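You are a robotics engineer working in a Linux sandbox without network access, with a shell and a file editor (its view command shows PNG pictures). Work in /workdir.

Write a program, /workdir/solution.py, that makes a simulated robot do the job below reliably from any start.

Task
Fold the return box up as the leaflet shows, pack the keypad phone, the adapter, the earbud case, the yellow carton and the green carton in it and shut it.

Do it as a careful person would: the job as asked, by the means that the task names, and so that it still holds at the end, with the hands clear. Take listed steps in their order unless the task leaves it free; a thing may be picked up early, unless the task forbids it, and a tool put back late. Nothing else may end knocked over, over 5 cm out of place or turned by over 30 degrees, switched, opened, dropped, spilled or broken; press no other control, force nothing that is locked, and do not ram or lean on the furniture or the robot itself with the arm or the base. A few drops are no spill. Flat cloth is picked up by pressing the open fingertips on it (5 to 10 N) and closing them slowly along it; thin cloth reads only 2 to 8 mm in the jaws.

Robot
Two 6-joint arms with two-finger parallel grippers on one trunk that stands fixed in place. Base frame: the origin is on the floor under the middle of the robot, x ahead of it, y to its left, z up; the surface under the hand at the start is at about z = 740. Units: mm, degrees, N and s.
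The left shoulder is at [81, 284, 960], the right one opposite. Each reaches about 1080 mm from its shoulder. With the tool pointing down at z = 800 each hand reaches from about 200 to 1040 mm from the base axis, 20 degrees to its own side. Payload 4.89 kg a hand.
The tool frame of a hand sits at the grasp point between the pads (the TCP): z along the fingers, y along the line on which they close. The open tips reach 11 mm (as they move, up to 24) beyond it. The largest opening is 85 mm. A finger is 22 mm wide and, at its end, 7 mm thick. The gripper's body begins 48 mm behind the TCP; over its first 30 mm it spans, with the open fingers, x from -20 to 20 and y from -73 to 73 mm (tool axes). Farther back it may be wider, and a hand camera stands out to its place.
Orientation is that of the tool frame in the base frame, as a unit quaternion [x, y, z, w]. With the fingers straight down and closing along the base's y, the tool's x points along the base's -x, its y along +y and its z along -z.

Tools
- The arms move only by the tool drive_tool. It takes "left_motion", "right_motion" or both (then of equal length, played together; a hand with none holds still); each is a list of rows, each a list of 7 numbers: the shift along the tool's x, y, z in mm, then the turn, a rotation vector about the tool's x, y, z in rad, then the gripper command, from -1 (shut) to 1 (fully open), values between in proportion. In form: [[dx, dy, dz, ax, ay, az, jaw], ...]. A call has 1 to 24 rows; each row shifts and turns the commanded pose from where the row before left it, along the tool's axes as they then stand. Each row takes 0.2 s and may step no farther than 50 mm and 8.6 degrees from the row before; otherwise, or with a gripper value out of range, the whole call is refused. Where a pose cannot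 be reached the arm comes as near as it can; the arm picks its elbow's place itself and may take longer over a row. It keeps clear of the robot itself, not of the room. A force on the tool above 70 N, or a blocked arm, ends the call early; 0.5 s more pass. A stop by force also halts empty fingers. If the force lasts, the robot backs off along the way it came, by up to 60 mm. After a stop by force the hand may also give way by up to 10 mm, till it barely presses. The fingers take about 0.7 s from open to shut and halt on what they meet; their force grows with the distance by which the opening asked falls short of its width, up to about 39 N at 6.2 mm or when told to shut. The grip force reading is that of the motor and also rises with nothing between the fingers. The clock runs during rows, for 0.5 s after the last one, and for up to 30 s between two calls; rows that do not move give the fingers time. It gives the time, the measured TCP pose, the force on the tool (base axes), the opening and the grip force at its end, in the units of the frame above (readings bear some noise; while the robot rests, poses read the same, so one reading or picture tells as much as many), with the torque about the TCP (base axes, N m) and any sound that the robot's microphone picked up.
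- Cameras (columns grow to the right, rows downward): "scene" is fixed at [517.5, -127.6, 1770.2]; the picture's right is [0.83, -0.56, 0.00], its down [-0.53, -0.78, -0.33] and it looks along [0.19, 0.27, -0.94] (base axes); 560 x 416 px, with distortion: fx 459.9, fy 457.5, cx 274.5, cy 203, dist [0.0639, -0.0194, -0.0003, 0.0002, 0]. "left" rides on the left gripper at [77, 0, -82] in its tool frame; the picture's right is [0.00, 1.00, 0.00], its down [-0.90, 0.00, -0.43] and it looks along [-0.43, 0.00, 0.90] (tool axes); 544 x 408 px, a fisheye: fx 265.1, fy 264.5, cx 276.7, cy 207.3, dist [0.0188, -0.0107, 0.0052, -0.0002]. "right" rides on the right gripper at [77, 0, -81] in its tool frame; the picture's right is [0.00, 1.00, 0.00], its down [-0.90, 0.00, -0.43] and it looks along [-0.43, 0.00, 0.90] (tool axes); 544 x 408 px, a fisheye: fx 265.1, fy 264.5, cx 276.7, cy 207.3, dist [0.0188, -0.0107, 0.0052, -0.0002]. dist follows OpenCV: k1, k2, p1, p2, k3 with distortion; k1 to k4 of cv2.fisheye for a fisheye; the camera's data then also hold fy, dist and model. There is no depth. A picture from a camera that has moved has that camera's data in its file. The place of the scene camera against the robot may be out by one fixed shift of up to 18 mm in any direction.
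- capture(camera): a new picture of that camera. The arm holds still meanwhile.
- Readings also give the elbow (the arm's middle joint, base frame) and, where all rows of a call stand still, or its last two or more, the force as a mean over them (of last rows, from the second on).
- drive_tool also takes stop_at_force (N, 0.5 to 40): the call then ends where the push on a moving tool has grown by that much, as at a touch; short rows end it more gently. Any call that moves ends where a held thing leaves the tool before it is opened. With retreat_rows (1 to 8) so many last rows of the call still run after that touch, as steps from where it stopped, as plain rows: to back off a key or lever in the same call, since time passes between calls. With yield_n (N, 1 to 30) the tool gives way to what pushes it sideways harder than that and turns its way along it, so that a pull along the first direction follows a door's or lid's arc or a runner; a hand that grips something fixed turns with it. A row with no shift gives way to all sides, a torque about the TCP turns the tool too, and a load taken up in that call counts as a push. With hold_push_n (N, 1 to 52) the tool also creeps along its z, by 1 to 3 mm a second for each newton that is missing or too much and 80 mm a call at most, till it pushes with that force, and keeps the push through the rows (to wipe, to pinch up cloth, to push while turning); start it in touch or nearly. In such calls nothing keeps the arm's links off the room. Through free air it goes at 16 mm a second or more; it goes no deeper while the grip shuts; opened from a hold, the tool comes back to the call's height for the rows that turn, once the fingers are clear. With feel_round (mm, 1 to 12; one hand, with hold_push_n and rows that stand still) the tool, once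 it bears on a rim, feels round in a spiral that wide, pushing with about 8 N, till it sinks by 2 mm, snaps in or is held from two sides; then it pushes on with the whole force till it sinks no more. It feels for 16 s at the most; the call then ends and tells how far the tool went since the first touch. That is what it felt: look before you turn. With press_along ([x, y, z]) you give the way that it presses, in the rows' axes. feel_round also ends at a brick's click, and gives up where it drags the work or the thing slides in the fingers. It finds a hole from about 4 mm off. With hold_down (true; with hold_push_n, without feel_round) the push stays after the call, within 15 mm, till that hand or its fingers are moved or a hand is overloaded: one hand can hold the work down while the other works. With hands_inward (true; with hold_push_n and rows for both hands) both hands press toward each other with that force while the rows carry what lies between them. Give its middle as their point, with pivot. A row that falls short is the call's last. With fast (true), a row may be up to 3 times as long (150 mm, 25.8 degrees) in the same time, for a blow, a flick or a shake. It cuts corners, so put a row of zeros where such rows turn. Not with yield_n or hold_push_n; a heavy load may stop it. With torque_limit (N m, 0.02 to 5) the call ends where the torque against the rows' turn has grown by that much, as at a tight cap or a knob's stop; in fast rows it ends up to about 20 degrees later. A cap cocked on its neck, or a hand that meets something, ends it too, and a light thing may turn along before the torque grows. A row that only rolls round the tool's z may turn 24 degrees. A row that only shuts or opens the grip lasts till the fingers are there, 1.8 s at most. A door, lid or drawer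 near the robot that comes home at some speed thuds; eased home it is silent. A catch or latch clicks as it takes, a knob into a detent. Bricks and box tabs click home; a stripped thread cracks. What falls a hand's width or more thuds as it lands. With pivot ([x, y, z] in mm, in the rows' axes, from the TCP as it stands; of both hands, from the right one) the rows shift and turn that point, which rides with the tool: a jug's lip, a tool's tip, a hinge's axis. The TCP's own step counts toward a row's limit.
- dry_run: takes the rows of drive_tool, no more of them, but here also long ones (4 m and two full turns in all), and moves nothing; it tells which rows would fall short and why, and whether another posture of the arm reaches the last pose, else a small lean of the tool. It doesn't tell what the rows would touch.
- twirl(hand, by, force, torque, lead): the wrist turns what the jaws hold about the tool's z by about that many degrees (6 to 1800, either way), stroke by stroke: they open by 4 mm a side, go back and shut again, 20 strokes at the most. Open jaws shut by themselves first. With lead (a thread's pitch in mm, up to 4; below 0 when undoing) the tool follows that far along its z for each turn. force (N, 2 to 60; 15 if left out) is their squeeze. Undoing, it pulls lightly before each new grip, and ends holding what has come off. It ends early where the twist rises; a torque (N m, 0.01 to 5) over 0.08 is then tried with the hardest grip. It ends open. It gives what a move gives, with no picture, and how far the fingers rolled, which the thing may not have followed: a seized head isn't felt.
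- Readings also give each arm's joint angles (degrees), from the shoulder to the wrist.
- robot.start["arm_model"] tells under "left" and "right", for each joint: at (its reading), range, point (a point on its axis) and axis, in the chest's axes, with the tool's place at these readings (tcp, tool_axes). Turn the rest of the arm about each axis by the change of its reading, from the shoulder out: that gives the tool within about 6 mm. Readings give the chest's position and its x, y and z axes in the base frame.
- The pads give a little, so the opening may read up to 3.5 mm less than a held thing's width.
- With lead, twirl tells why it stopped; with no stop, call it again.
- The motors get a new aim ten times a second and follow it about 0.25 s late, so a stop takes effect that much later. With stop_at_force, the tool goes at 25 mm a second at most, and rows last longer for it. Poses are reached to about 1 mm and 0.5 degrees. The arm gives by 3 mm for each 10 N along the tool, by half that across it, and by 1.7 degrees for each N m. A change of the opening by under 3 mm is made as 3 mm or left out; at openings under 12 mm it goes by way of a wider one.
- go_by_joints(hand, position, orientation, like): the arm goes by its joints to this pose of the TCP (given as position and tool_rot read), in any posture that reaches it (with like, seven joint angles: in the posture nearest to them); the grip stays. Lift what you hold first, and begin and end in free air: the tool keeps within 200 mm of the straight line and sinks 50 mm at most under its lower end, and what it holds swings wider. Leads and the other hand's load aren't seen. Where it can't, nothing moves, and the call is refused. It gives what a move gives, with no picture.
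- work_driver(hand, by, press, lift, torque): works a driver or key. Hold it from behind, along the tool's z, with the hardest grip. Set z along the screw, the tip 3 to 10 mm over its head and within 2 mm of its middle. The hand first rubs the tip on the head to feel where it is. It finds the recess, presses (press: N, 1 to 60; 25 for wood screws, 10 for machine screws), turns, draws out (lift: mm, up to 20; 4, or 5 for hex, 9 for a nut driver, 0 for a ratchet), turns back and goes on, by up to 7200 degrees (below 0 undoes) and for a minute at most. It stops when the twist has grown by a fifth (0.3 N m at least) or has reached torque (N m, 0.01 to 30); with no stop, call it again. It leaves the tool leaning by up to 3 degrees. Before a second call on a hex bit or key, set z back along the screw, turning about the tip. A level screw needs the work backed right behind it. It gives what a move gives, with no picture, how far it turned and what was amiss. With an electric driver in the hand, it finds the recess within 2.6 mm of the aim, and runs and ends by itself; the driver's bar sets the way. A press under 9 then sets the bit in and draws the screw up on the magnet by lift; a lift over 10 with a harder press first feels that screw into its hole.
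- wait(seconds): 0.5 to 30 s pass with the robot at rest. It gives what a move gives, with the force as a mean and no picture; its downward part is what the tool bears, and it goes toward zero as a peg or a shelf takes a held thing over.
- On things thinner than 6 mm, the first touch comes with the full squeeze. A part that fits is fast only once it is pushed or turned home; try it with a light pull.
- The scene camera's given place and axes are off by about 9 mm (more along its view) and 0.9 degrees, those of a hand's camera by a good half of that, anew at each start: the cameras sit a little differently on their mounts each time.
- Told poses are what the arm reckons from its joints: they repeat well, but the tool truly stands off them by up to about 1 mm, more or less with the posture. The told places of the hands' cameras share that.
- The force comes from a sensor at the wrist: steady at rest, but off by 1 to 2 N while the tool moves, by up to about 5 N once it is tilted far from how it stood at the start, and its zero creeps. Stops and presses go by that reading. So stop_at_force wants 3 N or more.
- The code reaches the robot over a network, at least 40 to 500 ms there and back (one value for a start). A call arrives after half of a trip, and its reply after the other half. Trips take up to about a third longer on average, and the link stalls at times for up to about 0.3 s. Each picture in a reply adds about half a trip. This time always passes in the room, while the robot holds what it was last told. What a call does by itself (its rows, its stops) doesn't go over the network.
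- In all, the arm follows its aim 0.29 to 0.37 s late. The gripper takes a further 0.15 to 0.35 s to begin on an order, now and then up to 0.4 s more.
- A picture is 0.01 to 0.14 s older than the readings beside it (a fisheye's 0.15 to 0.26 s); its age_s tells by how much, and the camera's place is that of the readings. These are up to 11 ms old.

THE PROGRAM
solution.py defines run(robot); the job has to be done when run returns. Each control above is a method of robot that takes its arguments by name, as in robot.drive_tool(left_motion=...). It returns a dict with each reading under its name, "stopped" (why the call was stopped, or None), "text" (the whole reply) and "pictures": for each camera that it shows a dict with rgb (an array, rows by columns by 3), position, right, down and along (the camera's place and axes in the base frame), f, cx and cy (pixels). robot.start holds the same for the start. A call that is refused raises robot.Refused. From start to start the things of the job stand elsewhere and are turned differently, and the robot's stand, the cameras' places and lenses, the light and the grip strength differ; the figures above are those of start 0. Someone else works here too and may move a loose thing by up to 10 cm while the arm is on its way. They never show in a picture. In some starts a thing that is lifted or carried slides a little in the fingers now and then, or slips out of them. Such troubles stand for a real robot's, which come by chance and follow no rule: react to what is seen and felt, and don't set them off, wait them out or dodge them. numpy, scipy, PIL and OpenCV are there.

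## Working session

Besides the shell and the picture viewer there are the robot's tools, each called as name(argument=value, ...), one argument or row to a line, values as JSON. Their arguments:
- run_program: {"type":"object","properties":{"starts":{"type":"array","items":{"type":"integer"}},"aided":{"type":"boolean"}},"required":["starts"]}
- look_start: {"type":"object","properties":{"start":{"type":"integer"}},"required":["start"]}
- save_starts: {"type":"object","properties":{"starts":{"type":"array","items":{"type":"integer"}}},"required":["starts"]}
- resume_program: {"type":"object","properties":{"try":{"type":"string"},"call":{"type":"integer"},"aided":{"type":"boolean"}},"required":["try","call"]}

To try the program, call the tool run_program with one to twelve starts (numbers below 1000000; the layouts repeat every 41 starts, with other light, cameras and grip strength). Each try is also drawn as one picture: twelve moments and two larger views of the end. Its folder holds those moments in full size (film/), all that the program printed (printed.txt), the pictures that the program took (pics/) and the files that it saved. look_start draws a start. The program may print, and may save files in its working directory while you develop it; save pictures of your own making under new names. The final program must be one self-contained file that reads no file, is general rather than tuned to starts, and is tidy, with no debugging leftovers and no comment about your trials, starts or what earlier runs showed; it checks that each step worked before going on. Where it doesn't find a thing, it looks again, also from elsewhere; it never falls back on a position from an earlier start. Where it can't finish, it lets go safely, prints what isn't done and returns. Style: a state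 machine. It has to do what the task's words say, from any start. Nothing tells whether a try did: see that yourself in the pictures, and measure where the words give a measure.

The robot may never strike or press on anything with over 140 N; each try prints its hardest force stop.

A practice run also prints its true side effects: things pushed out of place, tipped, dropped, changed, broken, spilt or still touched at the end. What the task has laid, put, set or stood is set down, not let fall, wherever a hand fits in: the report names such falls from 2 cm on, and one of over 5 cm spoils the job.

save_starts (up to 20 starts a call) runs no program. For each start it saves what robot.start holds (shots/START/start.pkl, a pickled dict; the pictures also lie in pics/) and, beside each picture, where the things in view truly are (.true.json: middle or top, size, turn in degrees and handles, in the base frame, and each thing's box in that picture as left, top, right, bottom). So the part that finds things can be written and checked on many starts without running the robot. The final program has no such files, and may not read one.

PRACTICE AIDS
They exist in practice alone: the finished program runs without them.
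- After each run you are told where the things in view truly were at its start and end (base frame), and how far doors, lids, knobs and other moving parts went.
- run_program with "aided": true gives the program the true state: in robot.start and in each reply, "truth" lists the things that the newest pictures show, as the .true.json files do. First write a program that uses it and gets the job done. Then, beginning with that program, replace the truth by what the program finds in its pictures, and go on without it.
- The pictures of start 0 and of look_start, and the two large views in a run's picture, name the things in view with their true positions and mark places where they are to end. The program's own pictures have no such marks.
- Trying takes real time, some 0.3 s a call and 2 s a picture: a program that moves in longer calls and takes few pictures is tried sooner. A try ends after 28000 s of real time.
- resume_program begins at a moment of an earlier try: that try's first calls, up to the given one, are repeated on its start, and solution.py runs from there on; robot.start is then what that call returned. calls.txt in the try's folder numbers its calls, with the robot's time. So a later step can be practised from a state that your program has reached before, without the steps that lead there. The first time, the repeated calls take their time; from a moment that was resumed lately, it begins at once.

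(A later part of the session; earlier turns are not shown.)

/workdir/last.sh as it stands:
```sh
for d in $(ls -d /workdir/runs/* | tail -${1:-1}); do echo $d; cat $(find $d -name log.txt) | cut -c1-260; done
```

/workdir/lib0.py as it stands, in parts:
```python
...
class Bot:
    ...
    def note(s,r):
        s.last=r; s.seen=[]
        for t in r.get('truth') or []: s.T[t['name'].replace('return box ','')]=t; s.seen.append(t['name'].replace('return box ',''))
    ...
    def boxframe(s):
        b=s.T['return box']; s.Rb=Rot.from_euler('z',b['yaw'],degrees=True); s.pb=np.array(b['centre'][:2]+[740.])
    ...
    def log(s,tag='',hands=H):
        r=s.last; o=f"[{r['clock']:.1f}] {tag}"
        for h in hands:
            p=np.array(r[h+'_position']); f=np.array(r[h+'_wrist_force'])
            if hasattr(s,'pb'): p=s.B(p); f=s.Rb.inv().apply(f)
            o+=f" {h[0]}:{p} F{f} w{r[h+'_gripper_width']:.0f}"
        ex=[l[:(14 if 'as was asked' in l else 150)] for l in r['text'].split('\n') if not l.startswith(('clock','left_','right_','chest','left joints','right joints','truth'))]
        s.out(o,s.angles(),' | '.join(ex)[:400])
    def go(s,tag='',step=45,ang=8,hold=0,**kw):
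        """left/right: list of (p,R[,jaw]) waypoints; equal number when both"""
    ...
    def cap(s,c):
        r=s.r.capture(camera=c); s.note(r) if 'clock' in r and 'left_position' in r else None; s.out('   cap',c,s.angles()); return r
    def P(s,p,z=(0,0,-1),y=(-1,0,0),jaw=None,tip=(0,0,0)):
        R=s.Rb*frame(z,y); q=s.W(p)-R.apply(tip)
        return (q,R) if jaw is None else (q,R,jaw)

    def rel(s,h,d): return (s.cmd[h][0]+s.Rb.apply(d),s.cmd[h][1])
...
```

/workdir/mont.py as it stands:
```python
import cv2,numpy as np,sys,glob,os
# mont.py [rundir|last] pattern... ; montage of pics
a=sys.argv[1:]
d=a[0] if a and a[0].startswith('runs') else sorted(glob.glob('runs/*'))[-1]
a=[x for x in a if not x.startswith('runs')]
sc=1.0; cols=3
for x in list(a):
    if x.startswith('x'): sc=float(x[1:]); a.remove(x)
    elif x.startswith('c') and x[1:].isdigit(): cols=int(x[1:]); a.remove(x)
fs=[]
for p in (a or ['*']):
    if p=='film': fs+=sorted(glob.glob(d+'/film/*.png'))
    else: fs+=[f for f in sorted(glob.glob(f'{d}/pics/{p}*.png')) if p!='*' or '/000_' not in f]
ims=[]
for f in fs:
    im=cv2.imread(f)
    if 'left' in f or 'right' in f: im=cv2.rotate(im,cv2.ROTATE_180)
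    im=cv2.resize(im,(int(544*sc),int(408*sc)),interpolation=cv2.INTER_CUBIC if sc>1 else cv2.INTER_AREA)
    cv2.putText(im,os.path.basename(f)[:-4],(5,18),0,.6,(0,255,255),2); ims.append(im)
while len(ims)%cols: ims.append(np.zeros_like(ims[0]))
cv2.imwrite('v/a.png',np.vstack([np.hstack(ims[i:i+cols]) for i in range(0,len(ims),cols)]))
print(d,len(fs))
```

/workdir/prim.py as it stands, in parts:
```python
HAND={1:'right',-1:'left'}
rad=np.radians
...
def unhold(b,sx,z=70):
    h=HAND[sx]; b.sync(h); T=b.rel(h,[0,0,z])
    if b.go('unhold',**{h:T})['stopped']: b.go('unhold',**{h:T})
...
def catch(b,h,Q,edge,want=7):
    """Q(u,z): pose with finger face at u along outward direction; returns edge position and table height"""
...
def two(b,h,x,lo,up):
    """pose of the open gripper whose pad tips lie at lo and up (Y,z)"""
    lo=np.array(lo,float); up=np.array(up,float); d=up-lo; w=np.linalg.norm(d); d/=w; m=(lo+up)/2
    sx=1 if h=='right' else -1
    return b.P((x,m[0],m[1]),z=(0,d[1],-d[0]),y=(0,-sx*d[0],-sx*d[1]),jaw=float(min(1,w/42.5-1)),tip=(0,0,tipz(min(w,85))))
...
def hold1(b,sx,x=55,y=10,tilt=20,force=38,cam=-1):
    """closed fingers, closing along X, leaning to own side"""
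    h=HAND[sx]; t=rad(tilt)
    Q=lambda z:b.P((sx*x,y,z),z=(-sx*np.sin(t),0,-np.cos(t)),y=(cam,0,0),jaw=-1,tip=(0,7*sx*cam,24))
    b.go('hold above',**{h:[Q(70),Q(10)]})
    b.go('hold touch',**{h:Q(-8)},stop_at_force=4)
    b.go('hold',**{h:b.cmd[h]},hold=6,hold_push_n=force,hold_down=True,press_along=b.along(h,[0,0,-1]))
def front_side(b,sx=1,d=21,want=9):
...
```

```bash
cd /workdir && ./last.sh 1; python3 mont.py x0.9
```

```text
/workdir/runs/016_start21
   cap scene LBE=79 LFE=79 LS=70 RBE=82 RFE=80 RS=69 b0,0,-89
[90.5] hold above r:[69.5 9.9 33.8] F[-0.6 -1.1 0.0] w0 LBE=79 LFE=79 LS=70 RBE=82 RFE=80 RS=69 b0,0,-89 
[92.1] hold touch r:[69.8 10.1 26.5] F[-1.1 -0.6 0.9] w0 LBE=79 LFE=79 LS=70 RBE=82 RFE=80 RS=69 b0,0,-89 stopped in row
[94.4] hold r:[69.8 9.9 25.1] F[-0.5 -5.6 15.7] w0 LBE=79 LFE=79 LS=70 RBE=82 RFE=80 RS=69 b0,0,-89 
[98.2] brace above l:[-102.7 9.5 23.4] F[-0.0 -0.1 0.3] w80 LBE=79 LFE=79 LS=70 RBE=82 RFE=80 RS=69 b0,0,-89 
[99.7] brace in l:[-82.1 9.7 23.4] F[-3.4 -0.2 0.8] w81 LBE=79 LFE=79 LS=90 RBE=82 RFE=80 RS=69 b0,0,-89 
[101.2] brace touch l:[-82.7 8.9 16.8] F[-1.3 0.0 -0.6] w81 LBE=79 LFE=79 LS=89 RBE=82 RFE=80 RS=69 b0,0,-89 stopped in row
[103.5] brace l:[-79.8 10.0 10.8] F[-2.7 -10.0 36.9] w87 LBE=79 LFE=79 LS=89 RBE=82 RFE=80 RS=69 b0,1,-89 
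[105.7] unhold r:[69.4 10.0 85.8] F[-0.5 -1.3 -0.7] w0 LBE=79 LFE=79 LS=89 RBE=82 RFE=80 RS=69 b0,1,-89 
[109.4] above r:[133.0 -136.6 24.0] F[1.7 -1.4 6.3] w0 LBE=79 LFE=79 LS=89 RFE=80 RS=69 b0,1,-89 
[110.6] touch r:[133.0 -136.5 24.0] F[-1.7 -0.3 1.7] w0 LBE=79 LFE=79 LS=89 RFE=80 RS=69 b0,1,-89 stopped in row
[112.5] in r:[127.6 -136.6 24.1] F[16.8 -3.1 5.2] w0 LBE=79 LFE=79 LS=90 RFE=80 RS=69 b0,1,-89 
edge 116.63459694515988 0.0 112.76666666666668
[116.4] arc r:[126.6 -82.1 93.7] F[12.9 -5.4 5.7] w0 FW=67 IW=6 LBE=79 LFE=88 LS=90 RBE=82 RFE=80 RS=69 WT=8 b-1,1,-89 
[117.8] arc r:[126.7 -66.5 95.2] F[13.0 -3.4 6.4] w0 FW=78 IW=6 LBE=79 LFE=89 LS=90 RBE=82 RFE=85 RS=69 WT=8 b-1,1,-89 
[119.7] rel r:[139.4 -126.9 83.4] F[0.3 -0.0 -0.1] w0 FW=37 IW=1 LBE=79 LFE=86 LS=90 RFE=80 RS=69 WT=1 b-1,0,-89 
[122.2] pre r:[38.5 -156.9 32.3] F[-1.4 -1.1 2.2] w14 FW=37 IW=1 LBE=79 LFE=85 LS=90 RFE=80 WT=1 b-1,0,-89 
[124.1] push r:[38.8 -81.3 71.9] F[-1.1 -6.5 7.2] w36 FW=91 IW=10 LBE=79 LFE=99 LS=90 RFE=94 RS=69 WT=12 b-1,0,-89 
[125.5] push r:[38.9 -66.0 66.0] F[-0.6 -6.2 8.7] w44 FW=92 IW=12 LBE=79 LFE=112 LS=90 RBE=82 RFE=102 RS=69 WT=32 b-1,1,-89 
[126.8] push r:[38.6 -60.7 52.3] F[-1.2 -6.0 11.0] w44 FW=92 IW=12 LBE=79 LFE=112 LS=90 RBE=82 RFE=116 RS=77 WT=62 b-1,1,-89 
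   cap scene FW=92 IW=12 LBE=79 LFE=112 LS=90 RBE=82 RFE=116 RS=77 WT=62 b-1,1,-89
   cap right FW=92 IW=12 LBE=79 LFE=112 LS=90 RBE=82 RFE=116 RS=77 WT=62 b-1,1,-89
[129.0] roll110 r:[38.7 -57.4 51.6] F[-0.3 -4.3 9.2] w40 FW=92 IW=11 LBE=79 LFE=112 LS=90 RBE=82 RFE=121 RS=90 WT=82 b-1,1,-89 
[130.3] roll130 r:[39.0 -54.7 55.6] F[0.7 -4.1 20.7] w33 FW=92 IW=11 LBE=79 LFE=111 LS=90 RBE=82 RFE=121 RS=92 WT=84 b-1,1,-89 
[132.3] roll150 r:[38.9 -51.7 59.3] F[3.8 -1.0 30.2] w28 FW=92 IW=12 LBE=79 LFE=111 LS=91 RBE=82 RFE=120 RS=92 WT=85 b-1,1,-89 
[134.1] roll165 r:[38.9 -49.9 60.8] F[2.2 5.8 34.4] w27 FW=91 IW=13 LBE=79 LFE=111 LS=91 RBE=82 RFE=120 RS=92 WT=85 b-1,1,-89 
[135.3] roll180 r:[38.9 -49.1 61.8] F[1.6 9.6 36.7] w27 FW=91 IW=14 LBE=79 LFE=111 LS=91 RBE=82 RFE=119 RS=92 WT=85 b-1,1,-89 
   cap scene FW=91 IW=14 LBE=79 LFE=111 LS=91 RBE=82 RFE=119 RS=92 WT=85 b-1,1,-89
   cap right FW=91 IW=14 LBE=79 LFE=111 LS=91 RBE=82 RFE=119 RS=92 WT=85 b-1,1,-89
[137.2] pinch r:[38.8 -49.2 61.7] F[1.1 10.0 37.1] w27 FW=91 IW=14 LBE=79 LFE=110 LS=91 RBE=82 RS=92 WT=85 b-1,1,-89 
[139.6] open r:[39.0 -49.8 56.0] F[-1.4 12.6 27.1] w48 FW=90 IW=15 LBE=79 LFE=90 LS=90 RBE=82 RS=92 WT=86 b-1,1,-89 
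[141.6] up r:[39.2 -57.4 119.6] F[0.1 -0.4 -0.9] w42 FW=52 IW=1 LBE=79 LFE=87 LS=90 RS=73 WT=50 b-1,1,-89 
   cap scene FW=52 IW=1 LBE=79 LFE=87 LS=90 RS=73 WT=50 b-1,1,-89
runs/016_start21 6
```

```bash
cd /workdir && tail -34 runs/016_start21/calls.txt | cut -c1-120 && cat >> prim.py <<'EOF'
def chain3(a,w,i,d,push=0):
    """point on the outer face of the inner wall: (Y,z)"""
    u=lambda t:np.array([-np.cos(rad(t)),np.sin(rad(t))])
    return np.array([-60.6,1.5])+41.1*u(a)+6.7*u(a+w)+d*u(a+w+i)+(1.5-push)*u(a+w+i-90)
def roll(b,x=40,sx=1,d=27):
    h=HAND[sx]; T=lambda lo,up:two(b,h,x*sx,lo,up)
    e=np.array([1,1])/2**.5
    def face(a,w,i,op,push=0):
        up=chain3(a,w,i,d+np.interp(a+w+i,[125,145],[3,0]),push)-e*np.interp(a+w+i,[125,145],[7,0])
        return T(up-op*e,up)
    b.go('pre',**{h:[T((-165,70),(-155,80)),face(20,0,0,14)]})
    b.go('push',**{h:[face(*a) for a in ((40,0,0,14),(55,3,2,18),(70,6,4,24),(85,8,7,30,1),(90,20,10,36,2),(90,35,12,38,2),(90,50,12,40,2))]})
    def fold(a,w,i,push,zl=18):
        return T((-62.1-(zl-1.5)*np.tan(rad(90-a))-.5,zl),chain3(a,w,i,d,push))
    for a in ((89,65,12,3),(87,80,12,3),(86,84,14,3),(87,86,22,3),(87,88,35,3),(88,88,50,3),(88,90,65,3),(89,90,80,3),(90,90,90,1)):
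        b.go(f'fold{a}',**{h:fold(*a)})
    b.cap('scene'); b.cap(h)
    b.go('pinch',**{h:b.cmd[h]+(-1,)})
    b.go('open',**{h:b.cmd[h]+(0,)})
    b.go('up',**{h:b.rel(h,[0,0,80])})
EOF
cat > e1.py <<'EOF'
def run(robot):
    b=Bot(robot); b.cap('scene'); b.boxframe(); P=b.P
    roll(b,x=40); b.cap('scene')
EOF
cat lib0.py prim.py e1.py > solution.py
```

```text
41 84.7 s drive_tool
42 86.4 s drive_tool
43 86.7 s capture
44 90.5 s drive_tool
45 92.1 s drive_tool
46 94.4 s drive_tool
47 98.2 s drive_tool
48 99.7 s drive_tool
49 101.2 s drive_tool
50 103.5 s drive_tool
51 105.7 s drive_tool
52 109.4 s drive_tool
53 110.6 s drive_tool
54 112.5 s drive_tool
55 116.4 s drive_tool
56 117.8 s drive_tool
57 119.7 s drive_tool
58 122.2 s drive_tool
59 124.1 s drive_tool
60 125.5 s drive_tool
61 126.8 s drive_tool
62 127.0 s capture
63 127.4 s capture
64 129.0 s drive_tool
65 130.3 s drive_tool
66 132.3 s drive_tool
67 134.1 s drive_tool
68 135.3 s drive_tool
69 135.5 s capture
70 135.9 s capture
71 137.2 s drive_tool
72 139.6 s drive_tool
73 141.6 s drive_tool
74 141.8 s capture
```

resume_program(
  try="runs/016_start21",
  call=57,
  aided=true,
)

```text
start 21: the program ran to its end; ended at 152 s after 18 calls; force stops 0; side effects: return box is still touched; return box left side is still touched; picture: runs/017_start21/film.png
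truly, at the start (base frame, mm): return box middle [745.0, 44.0, 741.0], turned -89.0 degrees; keypad phone middle [623.0, -291.0, 748.0], turned 102.0 degrees; return box inside top [747.0, 44.0, 743.0], turned -89.0 degrees; adapter middle [846.0, 409.0, 749.0], turned 136.0 degrees; earbud case middle [931.0, 258.0, 749.0], turned -31.0 degrees; yellow carton middle [855.0, -261.0, 749.0], turned -113.0 degrees; green carton middle [836.0, 336.0, 748.0], turned 110.0 degrees; return box right front ear middle [666.0, -99.0, 741.0], turned to 0.0 degrees (shut 90.0, open 0.0); return box right side middle [748.0, -98.0, 741.0], turned to 0.0 degrees (shut 90.0, open 0.0); return box right back ear middle [829.0, -96.0, 741.0], turned to 0.0 degrees (shut 90.0, open 0.0); return box inner wall middle [617.0, 42.0, 741.0], turned to -0.0 degrees (shut 90.0, open 0.0); return box wall top middle [640.0, 42.0, 741.0], turned to -0.0 degrees (shut 90.0, open 0.0); return box front wall middle [664.0, 43.0, 741.0], turned to -0.0 degrees (shut 90.0, open 0.0)
truly, at the end (base frame, mm): return box middle [746.0, 46.0, 741.0], turned -90.0 degrees; keypad phone middle [623.0, -291.0, 748.0], turned 102.0 degrees; return box inside top [748.0, 46.0, 743.0], turned -90.0 degrees; adapter middle [846.0, 409.0, 749.0], turned 136.0 degrees; earbud case middle [931.0, 258.0, 749.0], turned -31.0 degrees; green carton middle [836.0, 336.0, 748.0], turned 110.0 degrees; return box left side middle [745.0, 167.0, 762.0], turned to 89.7 degrees (shut 90.0, open 0.0); return box left back ear middle [807.0, 145.0, 762.0], turned to 78.7 degrees (shut 90.0, open 0.0); return box left front ear middle [687.0, 141.0, 762.0], turned to 86.8 degrees (shut 90.0, open 0.0); return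 box inner wall middle [669.0, 45.0, 799.0], turned to 5.2 degrees (shut 90.0, open 0.0); return box wall top middle [661.0, 45.0, 777.0], turned to 54.1 degrees (shut 90.0, open 0.0); return box back wall middle [827.0, 46.0, 741.0], turned to 0.1 degrees (shut 90.0, open 0.0); return box right front ear middle [685.0, -58.0, 768.0], turned to 80.1 degrees (shut 90.0, open 0.0); return box front wall middle [673.0, 45.0, 758.0], turned to 51.5 degrees (shut 90.0, open 0.0); return box right side middle [747.0, -82.0, 761.0], turned to 73.4 degrees (shut 90.0, open 0.0); return box left lid wing middle [905.0, 179.0, 742.0], turned to 0.0 degrees (shut 90.0, open 0.0)
truly, parts that move: return box right front ear turns from 90 (shut) to 0 (open) degrees: 0 at the start, 0 to 120.6 on the way, 80.1 at the end; return box right side turns from 90 (shut) to 0 (open) degrees: 0 at the start, 0 to 92.3 on the way, 73.4 at the end; return box right back ear turns from 90 (shut) to 0 (open) degrees: 0 at the start, 0 to 81.9 on the way, 81.8 at the end; return box inner wall turns from 90 (shut) to 0 (open) degrees: -0 at the start, -0 to 15.9 on the way, 5.2 at the end; return box wall top turns from 90 (shut) to 0 (open) degrees: -0 at the start, -0 to 93.1 on the way, 54.1 at the end; return box front wall turns from 90 (shut) to 0 (open) degrees: -0 at the start, -0 to 91.6 on the way, 51.5 at the end; return box left side turns from 90 (shut) to 0 (open) degrees: 70.1 at the start, 70.1 to 90.1 on the way, 89.7 at the end; return box left back ear turns from 90 (shut) to 0 (open) degrees: 78.8 at the start, 78.7 to 78.8 on the way, 78.7 at the end
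```

```bash
cd /workdir && ./last.sh 1; python3 mont.py x0.9
```

```text
/workdir/runs/017_start21
   cap scene FW=37 IW=1 LBE=79 LFE=86 LS=90 RFE=80 RS=69 WT=1 b0,0,-89
[122.6] pre r:[39.8 -161.0 34.6] F[-1.5 -1.8 2.1] w14 FW=37 IW=1 LBE=79 LFE=85 LS=90 RFE=80 WT=1 b0,0,-89 
[124.9] push r:[39.7 -62.1 64.2] F[-2.5 -5.6 8.0] w41 FW=92 IW=13 LBE=79 LFE=108 LS=90 RFE=106 RS=70 WT=42 b0,1,-89 
[126.7] fold(89, 65, 12, 3) r:[39.9 -61.7 53.3] F[-0.2 -5.4 8.0] w48 FW=92 IW=13 LBE=79 LFE=110 LS=90 RFE=113 RS=74 WT=56 b0,1,-89 
[128.5] fold(87, 80, 12, 3) r:[39.8 -58.6 53.9] F[0.2 -1.2 11.0] w44 FW=91 IW=13 LBE=79 LFE=105 LS=90 RFE=118 RS=79 WT=66 b0,1,-89 
[130.2] fold(86, 84, 14, 3) r:[39.8 -57.7 54.0] F[-2.2 0.4 10.7] w42 FW=91 IW=12 LBE=79 LFE=94 LS=90 RFE=120 RS=82 WT=71 b0,1,-89 
[132.0] fold(87, 86, 22, 3) r:[39.7 -55.6 52.2] F[1.0 2.0 9.3] w38 FW=90 IW=11 LBE=79 LFE=90 LS=90 RFE=121 RS=90 WT=84 b0,1,-89 
[133.3] fold(87, 88, 35, 3) r:[39.9 -52.7 55.5] F[0.4 4.1 16.5] w34 FW=90 IW=11 LBE=79 LFE=90 LS=90 RFE=120 RS=92 WT=87 b0,1,-89 
[135.3] fold(88, 88, 50, 3) r:[39.8 -50.1 58.5] F[3.3 4.1 24.6] w32 FW=90 IW=13 LBE=79 LFE=90 LS=90 RFE=119 RS=92 WT=86 b0,1,-89 
[137.5] fold(88, 90, 65, 3) r:[39.7 -46.6 61.7] F[4.4 7.3 32.1] w32 FW=89 IW=15 LBE=79 LFE=90 LS=90 RFE=117 RS=92 WT=85 b0,1,-89 
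[139.6] fold(89, 90, 80, 3) r:[39.9 -43.7 66.1] F[2.0 11.6 42.6] w19 FW=89 IW=15 LBE=79 LFE=90 LS=90 RFE=114 RS=92 WT=86 b0,1,-89 
[140.7] fold(90, 90, 90, 1) r:[39.5 -40.7 66.0] F[1.4 18.2 43.7] w11 FW=87 IW=13 LBE=79 LFE=89 LS=90 RFE=112 RS=92 WT=90 b0,1,-89 
   cap scene FW=87 IW=13 LBE=79 LFE=89 LS=90 RFE=112 RS=92 WT=90 b0,1,-89
   cap right FW=87 IW=13 LBE=79 LFE=89 LS=90 RFE=112 RS=92 WT=90 b0,1,-89
[147.4] pinch r:[39.6 -41.4 64.8] F[-0.8 17.0 41.5] w2 FW=81 IW=16 LBE=79 LFE=89 LS=90 RBE=82 RS=92 WT=93 b0,0,-90 
[150.3] open r:[39.8 -41.0 67.8] F[-0.2 -0.4 2.5] w43 FW=90 IW=9 LBE=79 LFE=90 LS=90 RBE=82 RS=89 WT=84 b0,0,-90 
[151.6] up r:[39.9 -52.4 120.6] F[0.0 0.2 -0.5] w42 FW=52 IW=5 LBE=79 LFE=87 LS=90 RBE=82 RS=74 WT=54 b0,0,-90 
   cap scene FW=52 IW=5 LBE=79 LFE=87 LS=90 RBE=82 RS=74 WT=54 b0,0,-90
runs/017_start21 4
```

```bash
cd /workdir && cat >> prim.py <<'EOF'
def start_no():
    import os,re
    return int(re.search(r'start(\d+)',os.getcwd()).group(1))
def side(b,sx,top=135,force=0,dwell=0,r=34):
    h=HAND[sx]
    Q=lambda x,z:b.P((sx*x,0,z),y=(0,-sx,0),tip=(-11,0,24),jaw=-1)
    e,z0,c=catch(b,h,Q,161.8,9)
    x0=121.6; L=40.2; pre=161.8-c
    def arc(a):
        t=rad(a)
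        if a<=90: return Q(x0+L*np.cos(t)+1.5*np.sin(t)-pre*np.interp(a,[0,30,60],[1,.9,0]),z0+min(L*np.sin(t)-.5-a/8,30))
        return Q(x0+r*np.cos(t)+1.5*np.sin(t),z0+1.5+r*np.sin(t)-1.5*np.cos(t))
    b.go('arc',**{h:[arc(a) for a in (0,2,5,8,12,16,22,30,40,50,60)]})
    b.go('arc',**{h:[arc(a) for a in (75,90,105,120,top)]})
    if force:
        b.go('press',**{h:[arc(top+10)]})
        b.go('press',**{h:b.cmd[h]},hold=6,hold_push_n=force,hold_down=True)
        b.note(b.r.wait(seconds=dwell)); b.log('dwell',[h])
    T=[arc(a) for a in (135,120,100)]+[Q(128,35),Q(150,50)]
    if b.go('rel',**{h:T})['stopped']: b.go('rel',**{h:T})
EOF
cat > e1.py <<'EOF'
def run(robot):
    b=Bot(robot); b.cap('scene'); b.boxframe(); P=b.P
    F,D={21:(20,5),24:(30,5),18:(30,20),34:(40,10)}[start_no()]
    hold1(b,-1,x=50)
    side(b,1,force=F,dwell=D); b.cap('scene')
    b.note(b.r.wait(seconds=10)); b.cap('scene')
EOF
cat lib0.py prim.py e1.py > solution.py
```

```text
(no output)
```

run_program(
  starts=[21,24,18,34],
  aided=true,
)

```text
start 21: the program ran to its end; ended at 45 s after 16 calls; force stops 0; side effects: return box is still touched; picture: runs/018_start21/film.png
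truly, at the start (base frame, mm): return box middle [745.0, 44.0, 741.0], turned -89.0 degrees; keypad phone middle [623.0, -291.0, 748.0], turned 102.0 degrees; return box inside top [747.0, 44.0, 743.0], turned -89.0 degrees; adapter middle [846.0, 409.0, 749.0], turned 136.0 degrees; earbud case middle [931.0, 258.0, 749.0], turned -31.0 degrees; yellow carton middle [855.0, -261.0, 749.0], turned -113.0 degrees; green carton middle [836.0, 336.0, 748.0], turned 110.0 degrees; return box right front ear middle [666.0, -99.0, 741.0], turned to 0.0 degrees (shut 90.0, open 0.0); return box right side middle [748.0, -98.0, 741.0], turned to 0.0 degrees (shut 90.0, open 0.0); return box right back ear middle [829.0, -96.0, 741.0], turned to 0.0 degrees (shut 90.0, open 0.0); return box inner wall middle [617.0, 42.0, 741.0], turned to -0.0 degrees (shut 90.0, open 0.0); return box wall top middle [640.0, 42.0, 741.0], turned to -0.0 degrees (shut 90.0, open 0.0); return box front wall middle [664.0, 43.0, 741.0], turned to -0.0 degrees (shut 90.0, open 0.0)
truly, at the end (base frame, mm): return box middle [746.0, 44.0, 741.0], turned -89.0 degrees; keypad phone middle [623.0, -291.0, 748.0], turned 102.0 degrees; return box inside top [748.0, 44.0, 743.0], turned -89.0 degrees; adapter middle [846.0, 409.0, 749.0], turned 136.0 degrees; earbud case middle [931.0, 258.0, 749.0], turned -31.0 degrees; yellow carton middle [855.0, -261.0, 749.0], turned -113.0 degrees; green carton middle [836.0, 336.0, 748.0], turned 110.0 degrees; return box right side middle [749.0, -76.0, 762.0], turned to 93.3 degrees (shut 90.0, open 0.0); return box right front ear middle [673.0, -94.0, 763.0], turned to -40.9 degrees (shut 90.0, open 0.0); return box right back ear middle [824.0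, -90.0, 763.0], turned to -40.9 degrees (shut 90.0, open 0.0); return box back wall middle [828.0, 46.0, 741.0], turned to 0.2 degrees (shut 90.0, open 0.0); return box left side middle [743.0, 187.0, 742.0], turned to 0.2 degrees (shut 90.0, open 0.0); return box front wall middle [665.0, 43.0, 742.0], turned to 0.0 degrees (shut 90.0, open 0.0); return box left back ear middle [824.0, 188.0, 742.0], turned to 0.2 degrees (shut 90.0, open 0.0); return box wall top middle [641.0, 42.0, 742.0], turned to -0.0 degrees (shut 90.0, open 0.0); return box left front ear middle [661.0, 185.0, 742.0], turned to 0.0 degrees (shut 90.0, open 0.0)
truly, parts that move: return box right front ear turns from 90 (shut) to 0 (open) degrees: 0 at the start, -76.7 to 0 on the way, -40.9 at the end; return box right side turns from 90 (shut) to 0 (open) degrees: 0 at the start, 0 to 160.1 on the way, 93.3 at the end; return box right back ear turns from 90 (shut) to 0 (open) degrees: 0 at the start, -76.6 to 0.1 on the way, -40.9 at the end; return box inner wall turns from 90 (shut) to 0 (open) degrees: -0 at the start, -0 to -0 on the way, -0 at the end; return box wall top turns from 90 (shut) to 0 (open) degrees: -0 at the start, -0 to -0 on the way, -0 at the end; return box front wall turns from 90 (shut) to 0 (open) degrees: -0 at the start, -0 to -0 on the way, 0 at the end; return box back wall turns from 90 (shut) to 0 (open) degrees: -0 at the start, -0 to 0.2 on the way, 0.2 at the end; return box left side turns from 90 (shut) to 0 (open) degrees: 0 at the start, 0 to 0.2 on the way, 0.2 at the end

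start 24: the program ran to its end; ended at 43 s after 16 calls; force stops 0; side effects: return box is still touched; picture: runs/018_start24/film.png
truly, at the start (base frame, mm): return box middle [735.0, -86.0, 741.0], turned -92.0 degrees; keypad phone middle [679.0, -348.0, 748.0], turned -15.0 degrees; return box inside top [736.0, -86.0, 743.0], turned -92.0 degrees; adapter middle [861.0, 275.0, 749.0], turned 108.0 degrees; earbud case middle [818.0, 170.0, 749.0], turned 11.0 degrees; yellow carton middle [923.0, -312.0, 749.0], turned 141.0 degrees; green carton middle [740.0, 172.0, 748.0], turned 116.0 degrees; return box right front ear middle [646.0, -224.0, 741.0], turned to 0.0 degrees (shut 90.0, open 0.0); return box right side middle [728.0, -228.0, 741.0], turned to 0.0 degrees (shut 90.0, open 0.0); return box left front ear middle [658.0, 59.0, 741.0], turned to 0.0 degrees (shut 90.0, open 0.0); return box right back ear middle [809.0, -231.0, 741.0], turned to 0.0 degrees (shut 90.0, open 0.0); return box left side middle [741.0, 56.0, 741.0], turned to 0.0 degrees (shut 90.0, open 0.0); return box right lid wing middle [888.0, -225.0, 741.0], turned to 0.0 degrees (shut 90.0, open 0.0); return box inner wall middle [606.0, -81.0, 741.0], turned to -0.0 degrees (shut 90.0, open 0.0); return box front wall middle [653.0, -83.0, 741.0], turned to -0.0 degrees (shut 90.0, open 0.0); return box wall top middle [630.0, -82.0, 741.0], turned to -0.0 degrees (shut 90.0, open 0.0)
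truly, at the end (base frame, mm): return box middle [736.0, -86.0, 741.0], turned -93.0 degrees; keypad phone middle [679.0, -348.0, 748.0], turned -15.0 degrees; return box inside top [737.0, -87.0, 743.0], turned -93.0 degrees; adapter middle [861.0, 275.0, 749.0], turned 108.0 degrees; earbud case middle [818.0, 170.0, 749.0], turned 11.0 degrees; yellow carton middle [923.0, -312.0, 749.0], turned 141.0 degrees; green carton middle [740.0, 172.0, 748.0], turned 116.0 degrees; return box right side middle [731.0, -206.0, 762.0], turned to 94.4 degrees (shut 90.0, open 0.0); return box right back ear middle [804.0, -226.0, 763.0], turned to -43.7 degrees (shut 90.0, open 0.0); return box right front ear middle [654.0, -221.0, 763.0], turned to -43.7 degrees (shut 90.0, open 0.0); return box back wall middle [817.0, -90.0, 741.0], turned to 0.2 degrees (shut 90.0, open 0.0); return box left side middle [742.0, 56.0, 742.0], turned to 0.2 degrees (shut 90.0, open 0.0); return box front wall middle [655.0, -83.0, 742.0], turned to 0.0 degrees (shut 90.0, open 0.0); return box left back ear middle [822.0, 52.0, 742.0], turned to 0.2 degrees (shut 90.0, open 0.0); return box wall top middle [631.0, -82.0, 742.0], turned to -0.0 degrees (shut 90.0, open 0.0); return box left front ear middle [659.0, 59.0, 742.0], turned to 0.0 degrees (shut 90.0, open 0.0)
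truly, parts that move: return box right front ear turns from 90 (shut) to 0 (open) degrees: 0 at the start, -78.9 to 0 on the way, -43.7 at the end; return box right side turns from 90 (shut) to 0 (open) degrees: 0 at the start, 0 to 161.2 on the way, 94.4 at the end; return box left front ear turns from 90 (shut) to 0 (open) degrees: 0 at the start, 0 to 0 on the way, 0 at the end; return box right back ear turns from 90 (shut) to 0 (open) degrees: 0 at the start, -78.9 to 0.1 on the way, -43.7 at the end; return box left side turns from 90 (shut) to 0 (open) degrees: 0 at the start, 0 to 0.2 on the way, 0.2 at the end; return box right lid wing turns from 90 (shut) to 0 (open) degrees: 0 at the start, 0 to 0 on the way, 0 at the end; return box inner wall turns from 90 (shut) to 0 (open) degrees: -0 at the start, -0 to -0 on the way, -0 at the end; return box front wall turns from 90 (shut) to 0 (open) degrees: -0 at the start, -0 to -0 on the way, 0 at the end

start 18: the program ran to its end; ended at 57 s after 16 calls; force stops 0; side effects: return box is still touched; picture: runs/018_start18/film.png
truly, at the start (base frame, mm): return box middle [673.0, -69.0, 741.0], turned -88.0 degrees; keypad phone middle [614.0, -418.0, 748.0], turned -58.0 degrees; return box inside top [675.0, -69.0, 743.0], turned -88.0 degrees; adapter middle [773.0, 284.0, 749.0], turned -43.0 degrees; earbud case middle [602.0, 280.0, 749.0], turned 141.0 degrees; yellow carton middle [870.0, -286.0, 749.0], turned 102.0 degrees; green carton middle [762.0, 149.0, 748.0], turned -16.0 degrees; return box right side middle [677.0, -211.0, 741.0], turned to 0.0 degrees (shut 90.0, open 0.0); return box right front ear middle [595.0, -214.0, 741.0], turned to 0.0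 degrees (shut 90.0, open 0.0); return box right back ear middle [758.0, -208.0, 741.0], turned to 0.0 degrees (shut 90.0, open 0.0); return box right lid wing middle [837.0, -196.0, 741.0], turned to 0.0 degrees (shut 90.0, open 0.0); return box front wall middle [592.0, -72.0, 741.0], turned to -0.0 degrees (shut 90.0, open 0.0); return box back wall middle [754.0, -67.0, 741.0], turned to -0.0 degrees (shut 90.0, open 0.0); return box wall top middle [568.0, -72.0, 741.0], turned to -0.0 degrees (shut 90.0, open 0.0); return box inner wall middle [545.0, -73.0, 741.0], turned to -0.0 degrees (shut 90.0, open 0.0); return box left front ear middle [586.0, 70.0, 741.0], turned to 0.0 degrees (shut 90.0, open 0.0)
truly, at the end (base frame, mm): return box middle [674.0, -69.0, 741.0], turned -88.0 degrees; keypad phone middle [614.0, -418.0, 748.0], turned -58.0 degrees; return box inside top [676.0, -69.0, 743.0], turned -88.0 degrees; adapter middle [773.0, 284.0, 749.0], turned -43.0 degrees; earbud case middle [602.0, 280.0, 749.0], turned 141.0 degrees; yellow carton middle [870.0, -286.0, 749.0], turned 102.0 degrees; green carton middle [762.0, 149.0, 748.0], turned -16.0 degrees; return box right side middle [678.0, -188.0, 762.0], turned to 96.5 degrees (shut 90.0, open 0.0); return box right front ear middle [603.0, -209.0, 764.0], turned to -45.3 degrees (shut 90.0, open 0.0); return box right back ear middle [752.0, -203.0, 764.0], turned to -45.3 degrees (shut 90.0, open 0.0); return box back wall middle [755.0, -67.0, 741.0], turned to 0.2 degrees (shut 90.0, open 0.0); return box left side middle [670.0, 73.0, 742.0], turned to 0.2 degrees (shut 90.0, open 0.0); return box front wall middle [593.0, -72.0, 742.0], turned to 0.0 degrees (shut 90.0, open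 0.0); return box left back ear middle [750.0, 75.0, 742.0], turned to 0.2 degrees (shut 90.0, open 0.0); return box wall top middle [569.0, -73.0, 742.0], turned to -0.0 degrees (shut 90.0, open 0.0); return box left front ear middle [587.0, 70.0, 742.0], turned to 0.0 degrees (shut 90.0, open 0.0)
truly, parts that move: return box right side turns from 90 (shut) to 0 (open) degrees: 0 at the start, 0 to 161.2 on the way, 96.5 at the end; return box right front ear turns from 90 (shut) to 0 (open) degrees: 0 at the start, -78.9 to 0 on the way, -45.3 at the end; return box right back ear turns from 90 (shut) to 0 (open) degrees: 0 at the start, -78.9 to 0.1 on the way, -45.3 at the end; return box right lid wing turns from 90 (shut) to 0 (open) degrees: 0 at the start, 0 to 0 on the way, 0 at the end; return box front wall turns from 90 (shut) to 0 (open) degrees: -0 at the start, -0 to -0 on the way, 0 at the end; return box back wall turns from 90 (shut) to 0 (open) degrees: -0 at the start, -0 to 0.2 on the way, 0.2 at the end; return box wall top turns from 90 (shut) to 0 (open) degrees: -0 at the start, -0 to -0 on the way, -0 at the end; return box inner wall turns from 90 (shut) to 0 (open) degrees: -0 at the start, -0 to -0 on the way, -0 at the end

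start 34: the program ran to its end; ended at 49 s after 16 calls; force stops 0; side effects: return box is still touched; picture: runs/018_start34/film.png
truly, at the start (base frame, mm): return box middle [667.0, 36.0, 741.0], turned -86.0 degrees; keypad phone middle [707.0, -299.0, 748.0], turned 10.0 degrees; return box inside top [669.0, 37.0, 743.0], turned -86.0 degrees; adapter middle [627.0, 268.0, 749.0], turned 88.0 degrees; earbud case middle [672.0, 398.0, 749.0], turned -33.0 degrees; yellow carton middle [739.0, -195.0, 749.0], turned -111.0 degrees; green carton middle [576.0, 391.0, 748.0], turned 38.0 degrees; return box right side middle [678.0, -105.0, 741.0], turned to 0.0 degrees (shut 90.0, open 0.0); return box right back ear middle [758.0, -99.0, 741.0], turned to 0.0 degrees (shut 90.0, open 0.0); return box right front ear middle [595.0, -111.0, 741.0], turned to 0.0 degrees (shut 90.0, open 0.0); return box right lid wing middle [837.0, -83.0, 741.0], turned to 0.0 degrees (shut 90.0, open 0.0); return box left front ear middle [574.0, 172.0, 741.0], turned to 0.0 degrees (shut 90.0, open 0.0); return box left side middle [656.0, 178.0, 741.0], turned to 0.0 degrees (shut 90.0, open 0.0); return box back wall middle [748.0, 43.0, 741.0], turned to -0.0 degrees (shut 90.0, open 0.0); return box front wall middle [586.0, 30.0, 741.0], turned to -0.0 degrees (shut 90.0, open 0.0); return box wall top middle [562.0, 28.0, 741.0], turned to -0.0 degrees (shut 90.0, open 0.0)
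truly, at the end (base frame, mm): return box middle [668.0, 36.0, 741.0], turned -86.0 degrees; keypad phone middle [707.0, -299.0, 748.0], turned 10.0 degrees; return box inside top [670.0, 37.0, 743.0], turned -86.0 degrees; adapter middle [627.0, 268.0, 749.0], turned 88.0 degrees; earbud case middle [672.0, 398.0, 749.0], turned -33.0 degrees; yellow carton middle [739.0, -195.0, 749.0], turned -111.0 degrees; green carton middle [576.0, 391.0, 748.0], turned 38.0 degrees; return box right side middle [678.0, -82.0, 762.0], turned to 96.5 degrees (shut 90.0, open 0.0); return box right front ear middle [604.0, -106.0, 764.0], turned to -45.1 degrees (shut 90.0, open 0.0); return box right back ear middle [752.0, -93.0, 764.0], turned to -45.1 degrees (shut 90.0, open 0.0); return box back wall middle [749.0, 43.0, 742.0], turned to 0.3 degrees (shut 90.0, open 0.0); return box left side middle [657.0, 178.0, 742.0], turned to 0.2 degrees (shut 90.0, open 0.0); return box front wall middle [587.0, 30.0, 742.0], turned to 0.0 degrees (shut 90.0, open 0.0); return box left back ear middle [738.0, 184.0, 742.0], turned to 0.2 degrees (shut 90.0, open 0.0); return box wall top middle [563.0, 28.0, 742.0], turned to -0.0 degrees (shut 90.0, open 0.0); return box left front ear middle [575.0, 172.0, 742.0], turned to 0.0 degrees (shut 90.0, open 0.0)
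truly, parts that move: return box right side turns from 90 (shut) to 0 (open) degrees: 0 at the start, 0 to 161.7 on the way, 96.5 at the end; return box right back ear turns from 90 (shut) to 0 (open) degrees: 0 at the start, -78.9 to 0.1 on the way, -45.1 at the end; return box right front ear turns from 90 (shut) to 0 (open) degrees: 0 at the start, -78.9 to 0 on the way, -45.1 at the end; return box right lid wing turns from 90 (shut) to 0 (open) degrees: 0 at the start, 0 to 0 on the way, 0 at the end; return box left front ear turns from 90 (shut) to 0 (open) degrees: 0 at the start, 0 to 0 on the way, 0 at the end; return box left side turns from 90 (shut) to 0 (open) degrees: 0 at the start, 0 to 0.2 on the way, 0.2 at the end; return box back wall turns from 90 (shut) to 0 (open) degrees: -0 at the start, -0 to 0.3 on the way, 0.3 at the end; return box front wall turns from 90 (shut) to 0 (open) degrees: -0 at the start, -0 to -0 on the way, 0 at the end
```

```bash
cd /workdir && ./last.sh 4
```

```text
/workdir/runs/018_start18
   cap scene  b0,0,-88
[3.0] hold above l:[-51.4 10.5 34.8] F[1.2 0.8 -0.2] w0  b0,0,-88 
[4.5] hold touch l:[-51.3 10.7 26.1] F[0.5 0.4 1.0] w0  b0,0,-88 stopped in row
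[6.7] hold l:[-51.6 10.4 24.8] F[-4.1 -9.9 38.9] w0  b0,0,-88 
[11.2] above r:[179.4 -0.7 31.0] F[0.6 -1.2 0.0] w0  b0,0,-88 
[12.7] touch r:[179.9 0.2 24.1] F[-0.4 0.2 0.0] w0  b0,0,-88 stopped in row
[14.5] in r:[173.1 -0.0 24.1] F[10.7 -2.4 4.1] w0  b0,0,-88 
[17.5] arc r:[159.1 -0.3 55.5] F[14.8 -3.0 11.1] w0 RS=50 b0,0,-88 
[19.3] arc r:[110.4 0.1 50.5] F[3.4 -0.6 1.6] w0 RS=134 b0,0,-88 
[20.3] press r:[108.0 0.0 48.5] F[6.9 -0.8 6.1] w0 RBE=-7 RFE=-7 RS=138 b0,0,-88 
[22.7] press r:[104.1 1.1 38.3] F[-1.9 -1.3 18.0] w0 RBE=-63 RFE=-63 RS=157 b0,0,-88 
[43.4] dwell r:[104.1 1.4 35.7] F[-1.2 -4.1 29.0] w0 RBE=-79 RFE=-79 RS=161 b0,1,-88 
[45.2] rel r:[162.1 -0.9 59.8] F[-0.9 -0.1 0.1] w0 RBE=-45 RFE=-45 RS=97 b0,1,-88 
   cap scene RBE=-45 RFE=-45 RS=97 b0,1,-88
   cap scene RBE=-45 RFE=-45 RS=96 b0,1,-88
/workdir/runs/018_start21
   cap scene  b0,0,-89
[4.9] hold above l:[-51.7 9.9 35.1] F[0.4 0.9 -0.5] w0  b0,0,-89 
[6.4] hold touch l:[-51.8 9.6 26.7] F[0.0 0.9 0.9] w0  b0,0,-89 stopped in row
[8.8] hold l:[-52.2 9.6 25.3] F[-2.8 -11.3 38.1] w0  b0,0,-89 
[13.4] above r:[179.7 0.2 30.1] F[-0.3 -0.5 0.3] w0  b0,0,-89 
[14.9] touch r:[180.1 0.6 24.0] F[-1.2 -0.6 1.8] w0  b0,1,-89 stopped in row
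[16.8] in r:[172.9 0.4 24.0] F[9.4 -1.1 3.3] w0  b0,1,-89 
[19.9] arc r:[159.3 0.5 55.1] F[13.6 -2.3 10.0] w0 RS=49 b-1,1,-89 
[21.9] arc r:[111.2 -0.0 50.9] F[3.7 -0.2 1.1] w0 RS=132 b-1,1,-89 
[23.0] press r:[108.1 0.2 48.5] F[6.9 -3.4 5.5] w0 RBE=-6 RFE=-6 RS=138 b-1,1,-89 
[25.3] press r:[105.6 0.8 43.4] F[1.7 -4.3 16.0] w0 RBE=-31 RFE=-31 RS=148 b-1,1,-89 
[31.1] dwell r:[104.0 1.2 36.6] F[-2.0 -0.5 18.5] w0 RBE=-77 RFE=-77 RS=160 b-1,1,-89 
[33.0] rel r:[160.9 -0.2 57.0] F[-0.3 0.1 0.2] w0 RBE=-41 RFE=-41 RS=93 b-1,1,-89 
   cap scene RBE=-41 RFE=-41 RS=93 b-1,1,-89
   cap scene RBE=-41 RFE=-41 RS=93 b0,1,-89
/workdir/runs/018_start24
   cap scene  b0,0,-92
[3.2] hold above l:[-51.6 10.1 35.4] F[1.8 0.6 -1.0] w0  b0,0,-92 
[4.7] hold touch l:[-52.0 10.3 27.0] F[1.2 0.7 0.8] w0  b0,0,-92 stopped in row
[7.0] hold l:[-52.1 10.4 25.4] F[-3.2 -11.3 37.7] w0  b0,0,-93 
[11.5] above r:[179.8 -0.2 31.2] F[1.1 0.3 0.3] w0  b0,0,-93 
[13.0] touch r:[179.1 0.5 23.4] F[0.8 0.3 0.2] w0  b0,0,-93 stopped in row
[14.9] in r:[172.5 -0.1 23.5] F[11.0 -2.7 3.9] w0  b0,0,-93 
[18.0] arc r:[159.2 0.4 54.7] F[16.2 -5.0 10.3] w0 RS=49 b0,0,-93 
[19.8] arc r:[110.2 -0.7 49.6] F[4.3 0.4 0.2] w0 RS=134 b0,0,-93 
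[20.9] press r:[107.6 -0.4 47.5] F[8.6 -2.8 5.1] w0 RBE=-7 RFE=-7 RS=139 b0,0,-93 
[23.2] press r:[103.8 0.5 37.7] F[-1.8 -2.1 17.8] w0 RBE=-64 RFE=-64 RS=157 b0,0,-93 
[28.9] dwell r:[103.5 1.1 35.2] F[-1.5 -4.8 26.9] w0 RBE=-79 RFE=-79 RS=161 b0,0,-92 
[30.9] rel r:[162.2 -0.4 58.4] F[1.1 0.0 -0.6] w0 RBE=-44 RFE=-44 RS=94 b-0,1,-92 
   cap scene RBE=-44 RFE=-44 RS=94 b-0,1,-92
   cap scene RBE=-44 RFE=-44 RS=94 b-0,1,-93
/workdir/runs/018_start34
   cap scene  b0,0,-86
[3.6] hold above l:[-51.4 9.8 35.2] F[-0.8 -0.3 -0.4] w0  b0,0,-86 
[5.2] hold touch l:[-51.4 10.1 27.1] F[-0.5 0.1 1.1] w0  b0,0,-86 stopped in row
[7.6] hold l:[-51.9 10.2 25.3] F[-3.4 -10.5 39.4] w0  b0,0,-86 
[12.2] above r:[179.9 0.4 30.3] F[-0.3 -0.2 -0.8] w0  b0,0,-86 
[13.9] touch r:[179.2 0.7 23.8] F[1.3 -0.3 1.1] w0  b0,0,-86 stopped in row
[15.8] in r:[172.4 0.4 23.9] F[11.1 -0.5 1.4] w0  b0,0,-86 
[19.0] arc r:[159.7 0.6 54.4] F[16.7 -3.5 10.9] w0 RS=48 b-1,1,-86 
[21.0] arc r:[110.8 0.3 50.7] F[3.2 0.3 0.8] w0 RS=132 b-1,1,-86 
[22.2] press r:[107.9 0.4 48.1] F[8.5 -1.4 5.0] w0 RBE=-6 RFE=-6 RS=138 b-1,1,-86 
[24.5] press r:[103.7 1.7 35.8] F[-1.2 -3.1 27.0] w0 RBE=-78 RFE=-78 RS=161 b-1,1,-86 
[35.4] dwell r:[103.8 2.3 35.4] F[1.0 -6.5 39.7] w0 RBE=-79 RFE=-79 RS=162 b-1,1,-86 
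[37.4] rel r:[161.9 -0.7 55.4] F[0.0 0.1 -0.3] w0 RBE=-45 RFE=-45 RS=97 b-1,1,-86 
   cap scene RBE=-45 RFE=-45 RS=97 b-1,1,-86
   cap scene RBE=-45 RFE=-45 RS=96 b0,1,-86
```

```bash
cd /workdir && cat >> prim.py <<'EOF'
def ear(b,sx,sy,top=158,z=14,dwell=0):
    h=HAND[sx]
    def Q(a,z,r=33):
        t=rad(a); d=np.array([-sx*np.sin(t),sy*np.cos(t)]); n=np.array([sx*np.cos(t),sy*np.sin(t)])
        c=np.array([sx*121.6,sy*57.2])+r*d+n*(1.4+11*abs(n[0])+7*abs(n[1]))
        return b.P((c[0],c[1],z),y=(0,-sx,0),tip=(0,0,24),jaw=-1)
    b.go('ear above',**{h:[Q(-75,55),Q(-75,22)]})
    b.go('ear',**{h:[Q(a,22 if a<0 else z) for a in list(range(-60,top-5,15))+[top]]},hold=dwell)
    b.go('rel',**{h:[Q(a,z) for a in (140,120,100,80,70)]+[Q(70,55)]})
def roll(b,x=40,sx=1,d=27):
    h=HAND[sx]; T=lambda lo,up:two(b,h,x*sx,lo,up)
    e=np.array([1,1])/2**.5
    def face(a,w,i,op,push=0):
        up=chain3(a,w,i,d+np.interp(a+w+i,[125,145],[3,0]),push)-e*np.interp(a+w+i,[125,145],[7,0])
        return T(up-op*e,up)
    b.go('pre',**{h:[T((-165,70),(-155,80)),face(20,0,0,14)]})
    b.go('push',**{h:[face(*a) for a in ((40,0,0,14),(55,3,2,18),(70,6,4,24),(85,8,7,30,1),(90,20,10,36,2),(90,35,12,38,2),(90,50,12,40,2))]})
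    def fold(a,w,i,push,zl=18):
        return T((-62.1-(zl-1.5)*np.tan(rad(90-a))-.5,zl),chain3(a,w,i,d,push))
    for a in ((87,65,12,3),(85,80,12,3),(86,84,14,3),(87,86,22,3),(87,88,35,3),(88,88,50,3),(88,90,65,3),(89,90,80,3),(90,90,90,1)):
        b.go(f'fold{a}',**{h:fold(*a)})
    b.cap('scene'); b.cap(h)
    b.go('pinch',**{h:b.cmd[h]+(-1,)})
    b.go('open',**{h:b.cmd[h]+(0,)})
    b.go('up',**{h:b.rel(h,[0,0,80])})
EOF
cat > e1.py <<'EOF'
def run(robot):
    b=Bot(robot); b.cap('scene'); b.boxframe(); P=b.P
    hold1(b,-1,x=50)
    side(b,1,force=22,dwell=3); b.cap('scene'); b.boxframe()
    hold1(b,1,x=50,tilt=25); unhold(b,-1)
    side(b,-1,force=22,dwell=3); b.cap('scene'); b.boxframe()
    ear(b,-1,-1); ear(b,-1,1,dwell=10)
    hold1(b,-1,x=55); unhold(b,1)
    ear(b,1,1,dwell=10); ear(b,1,-1); b.cap('scene'); b.boxframe()
    front_side(b); b.cap('scene'); b.boxframe()
    roll(b,x=40); b.cap('scene')
EOF
cat lib0.py prim.py e1.py > solution.py
```

```text
(no output)
```

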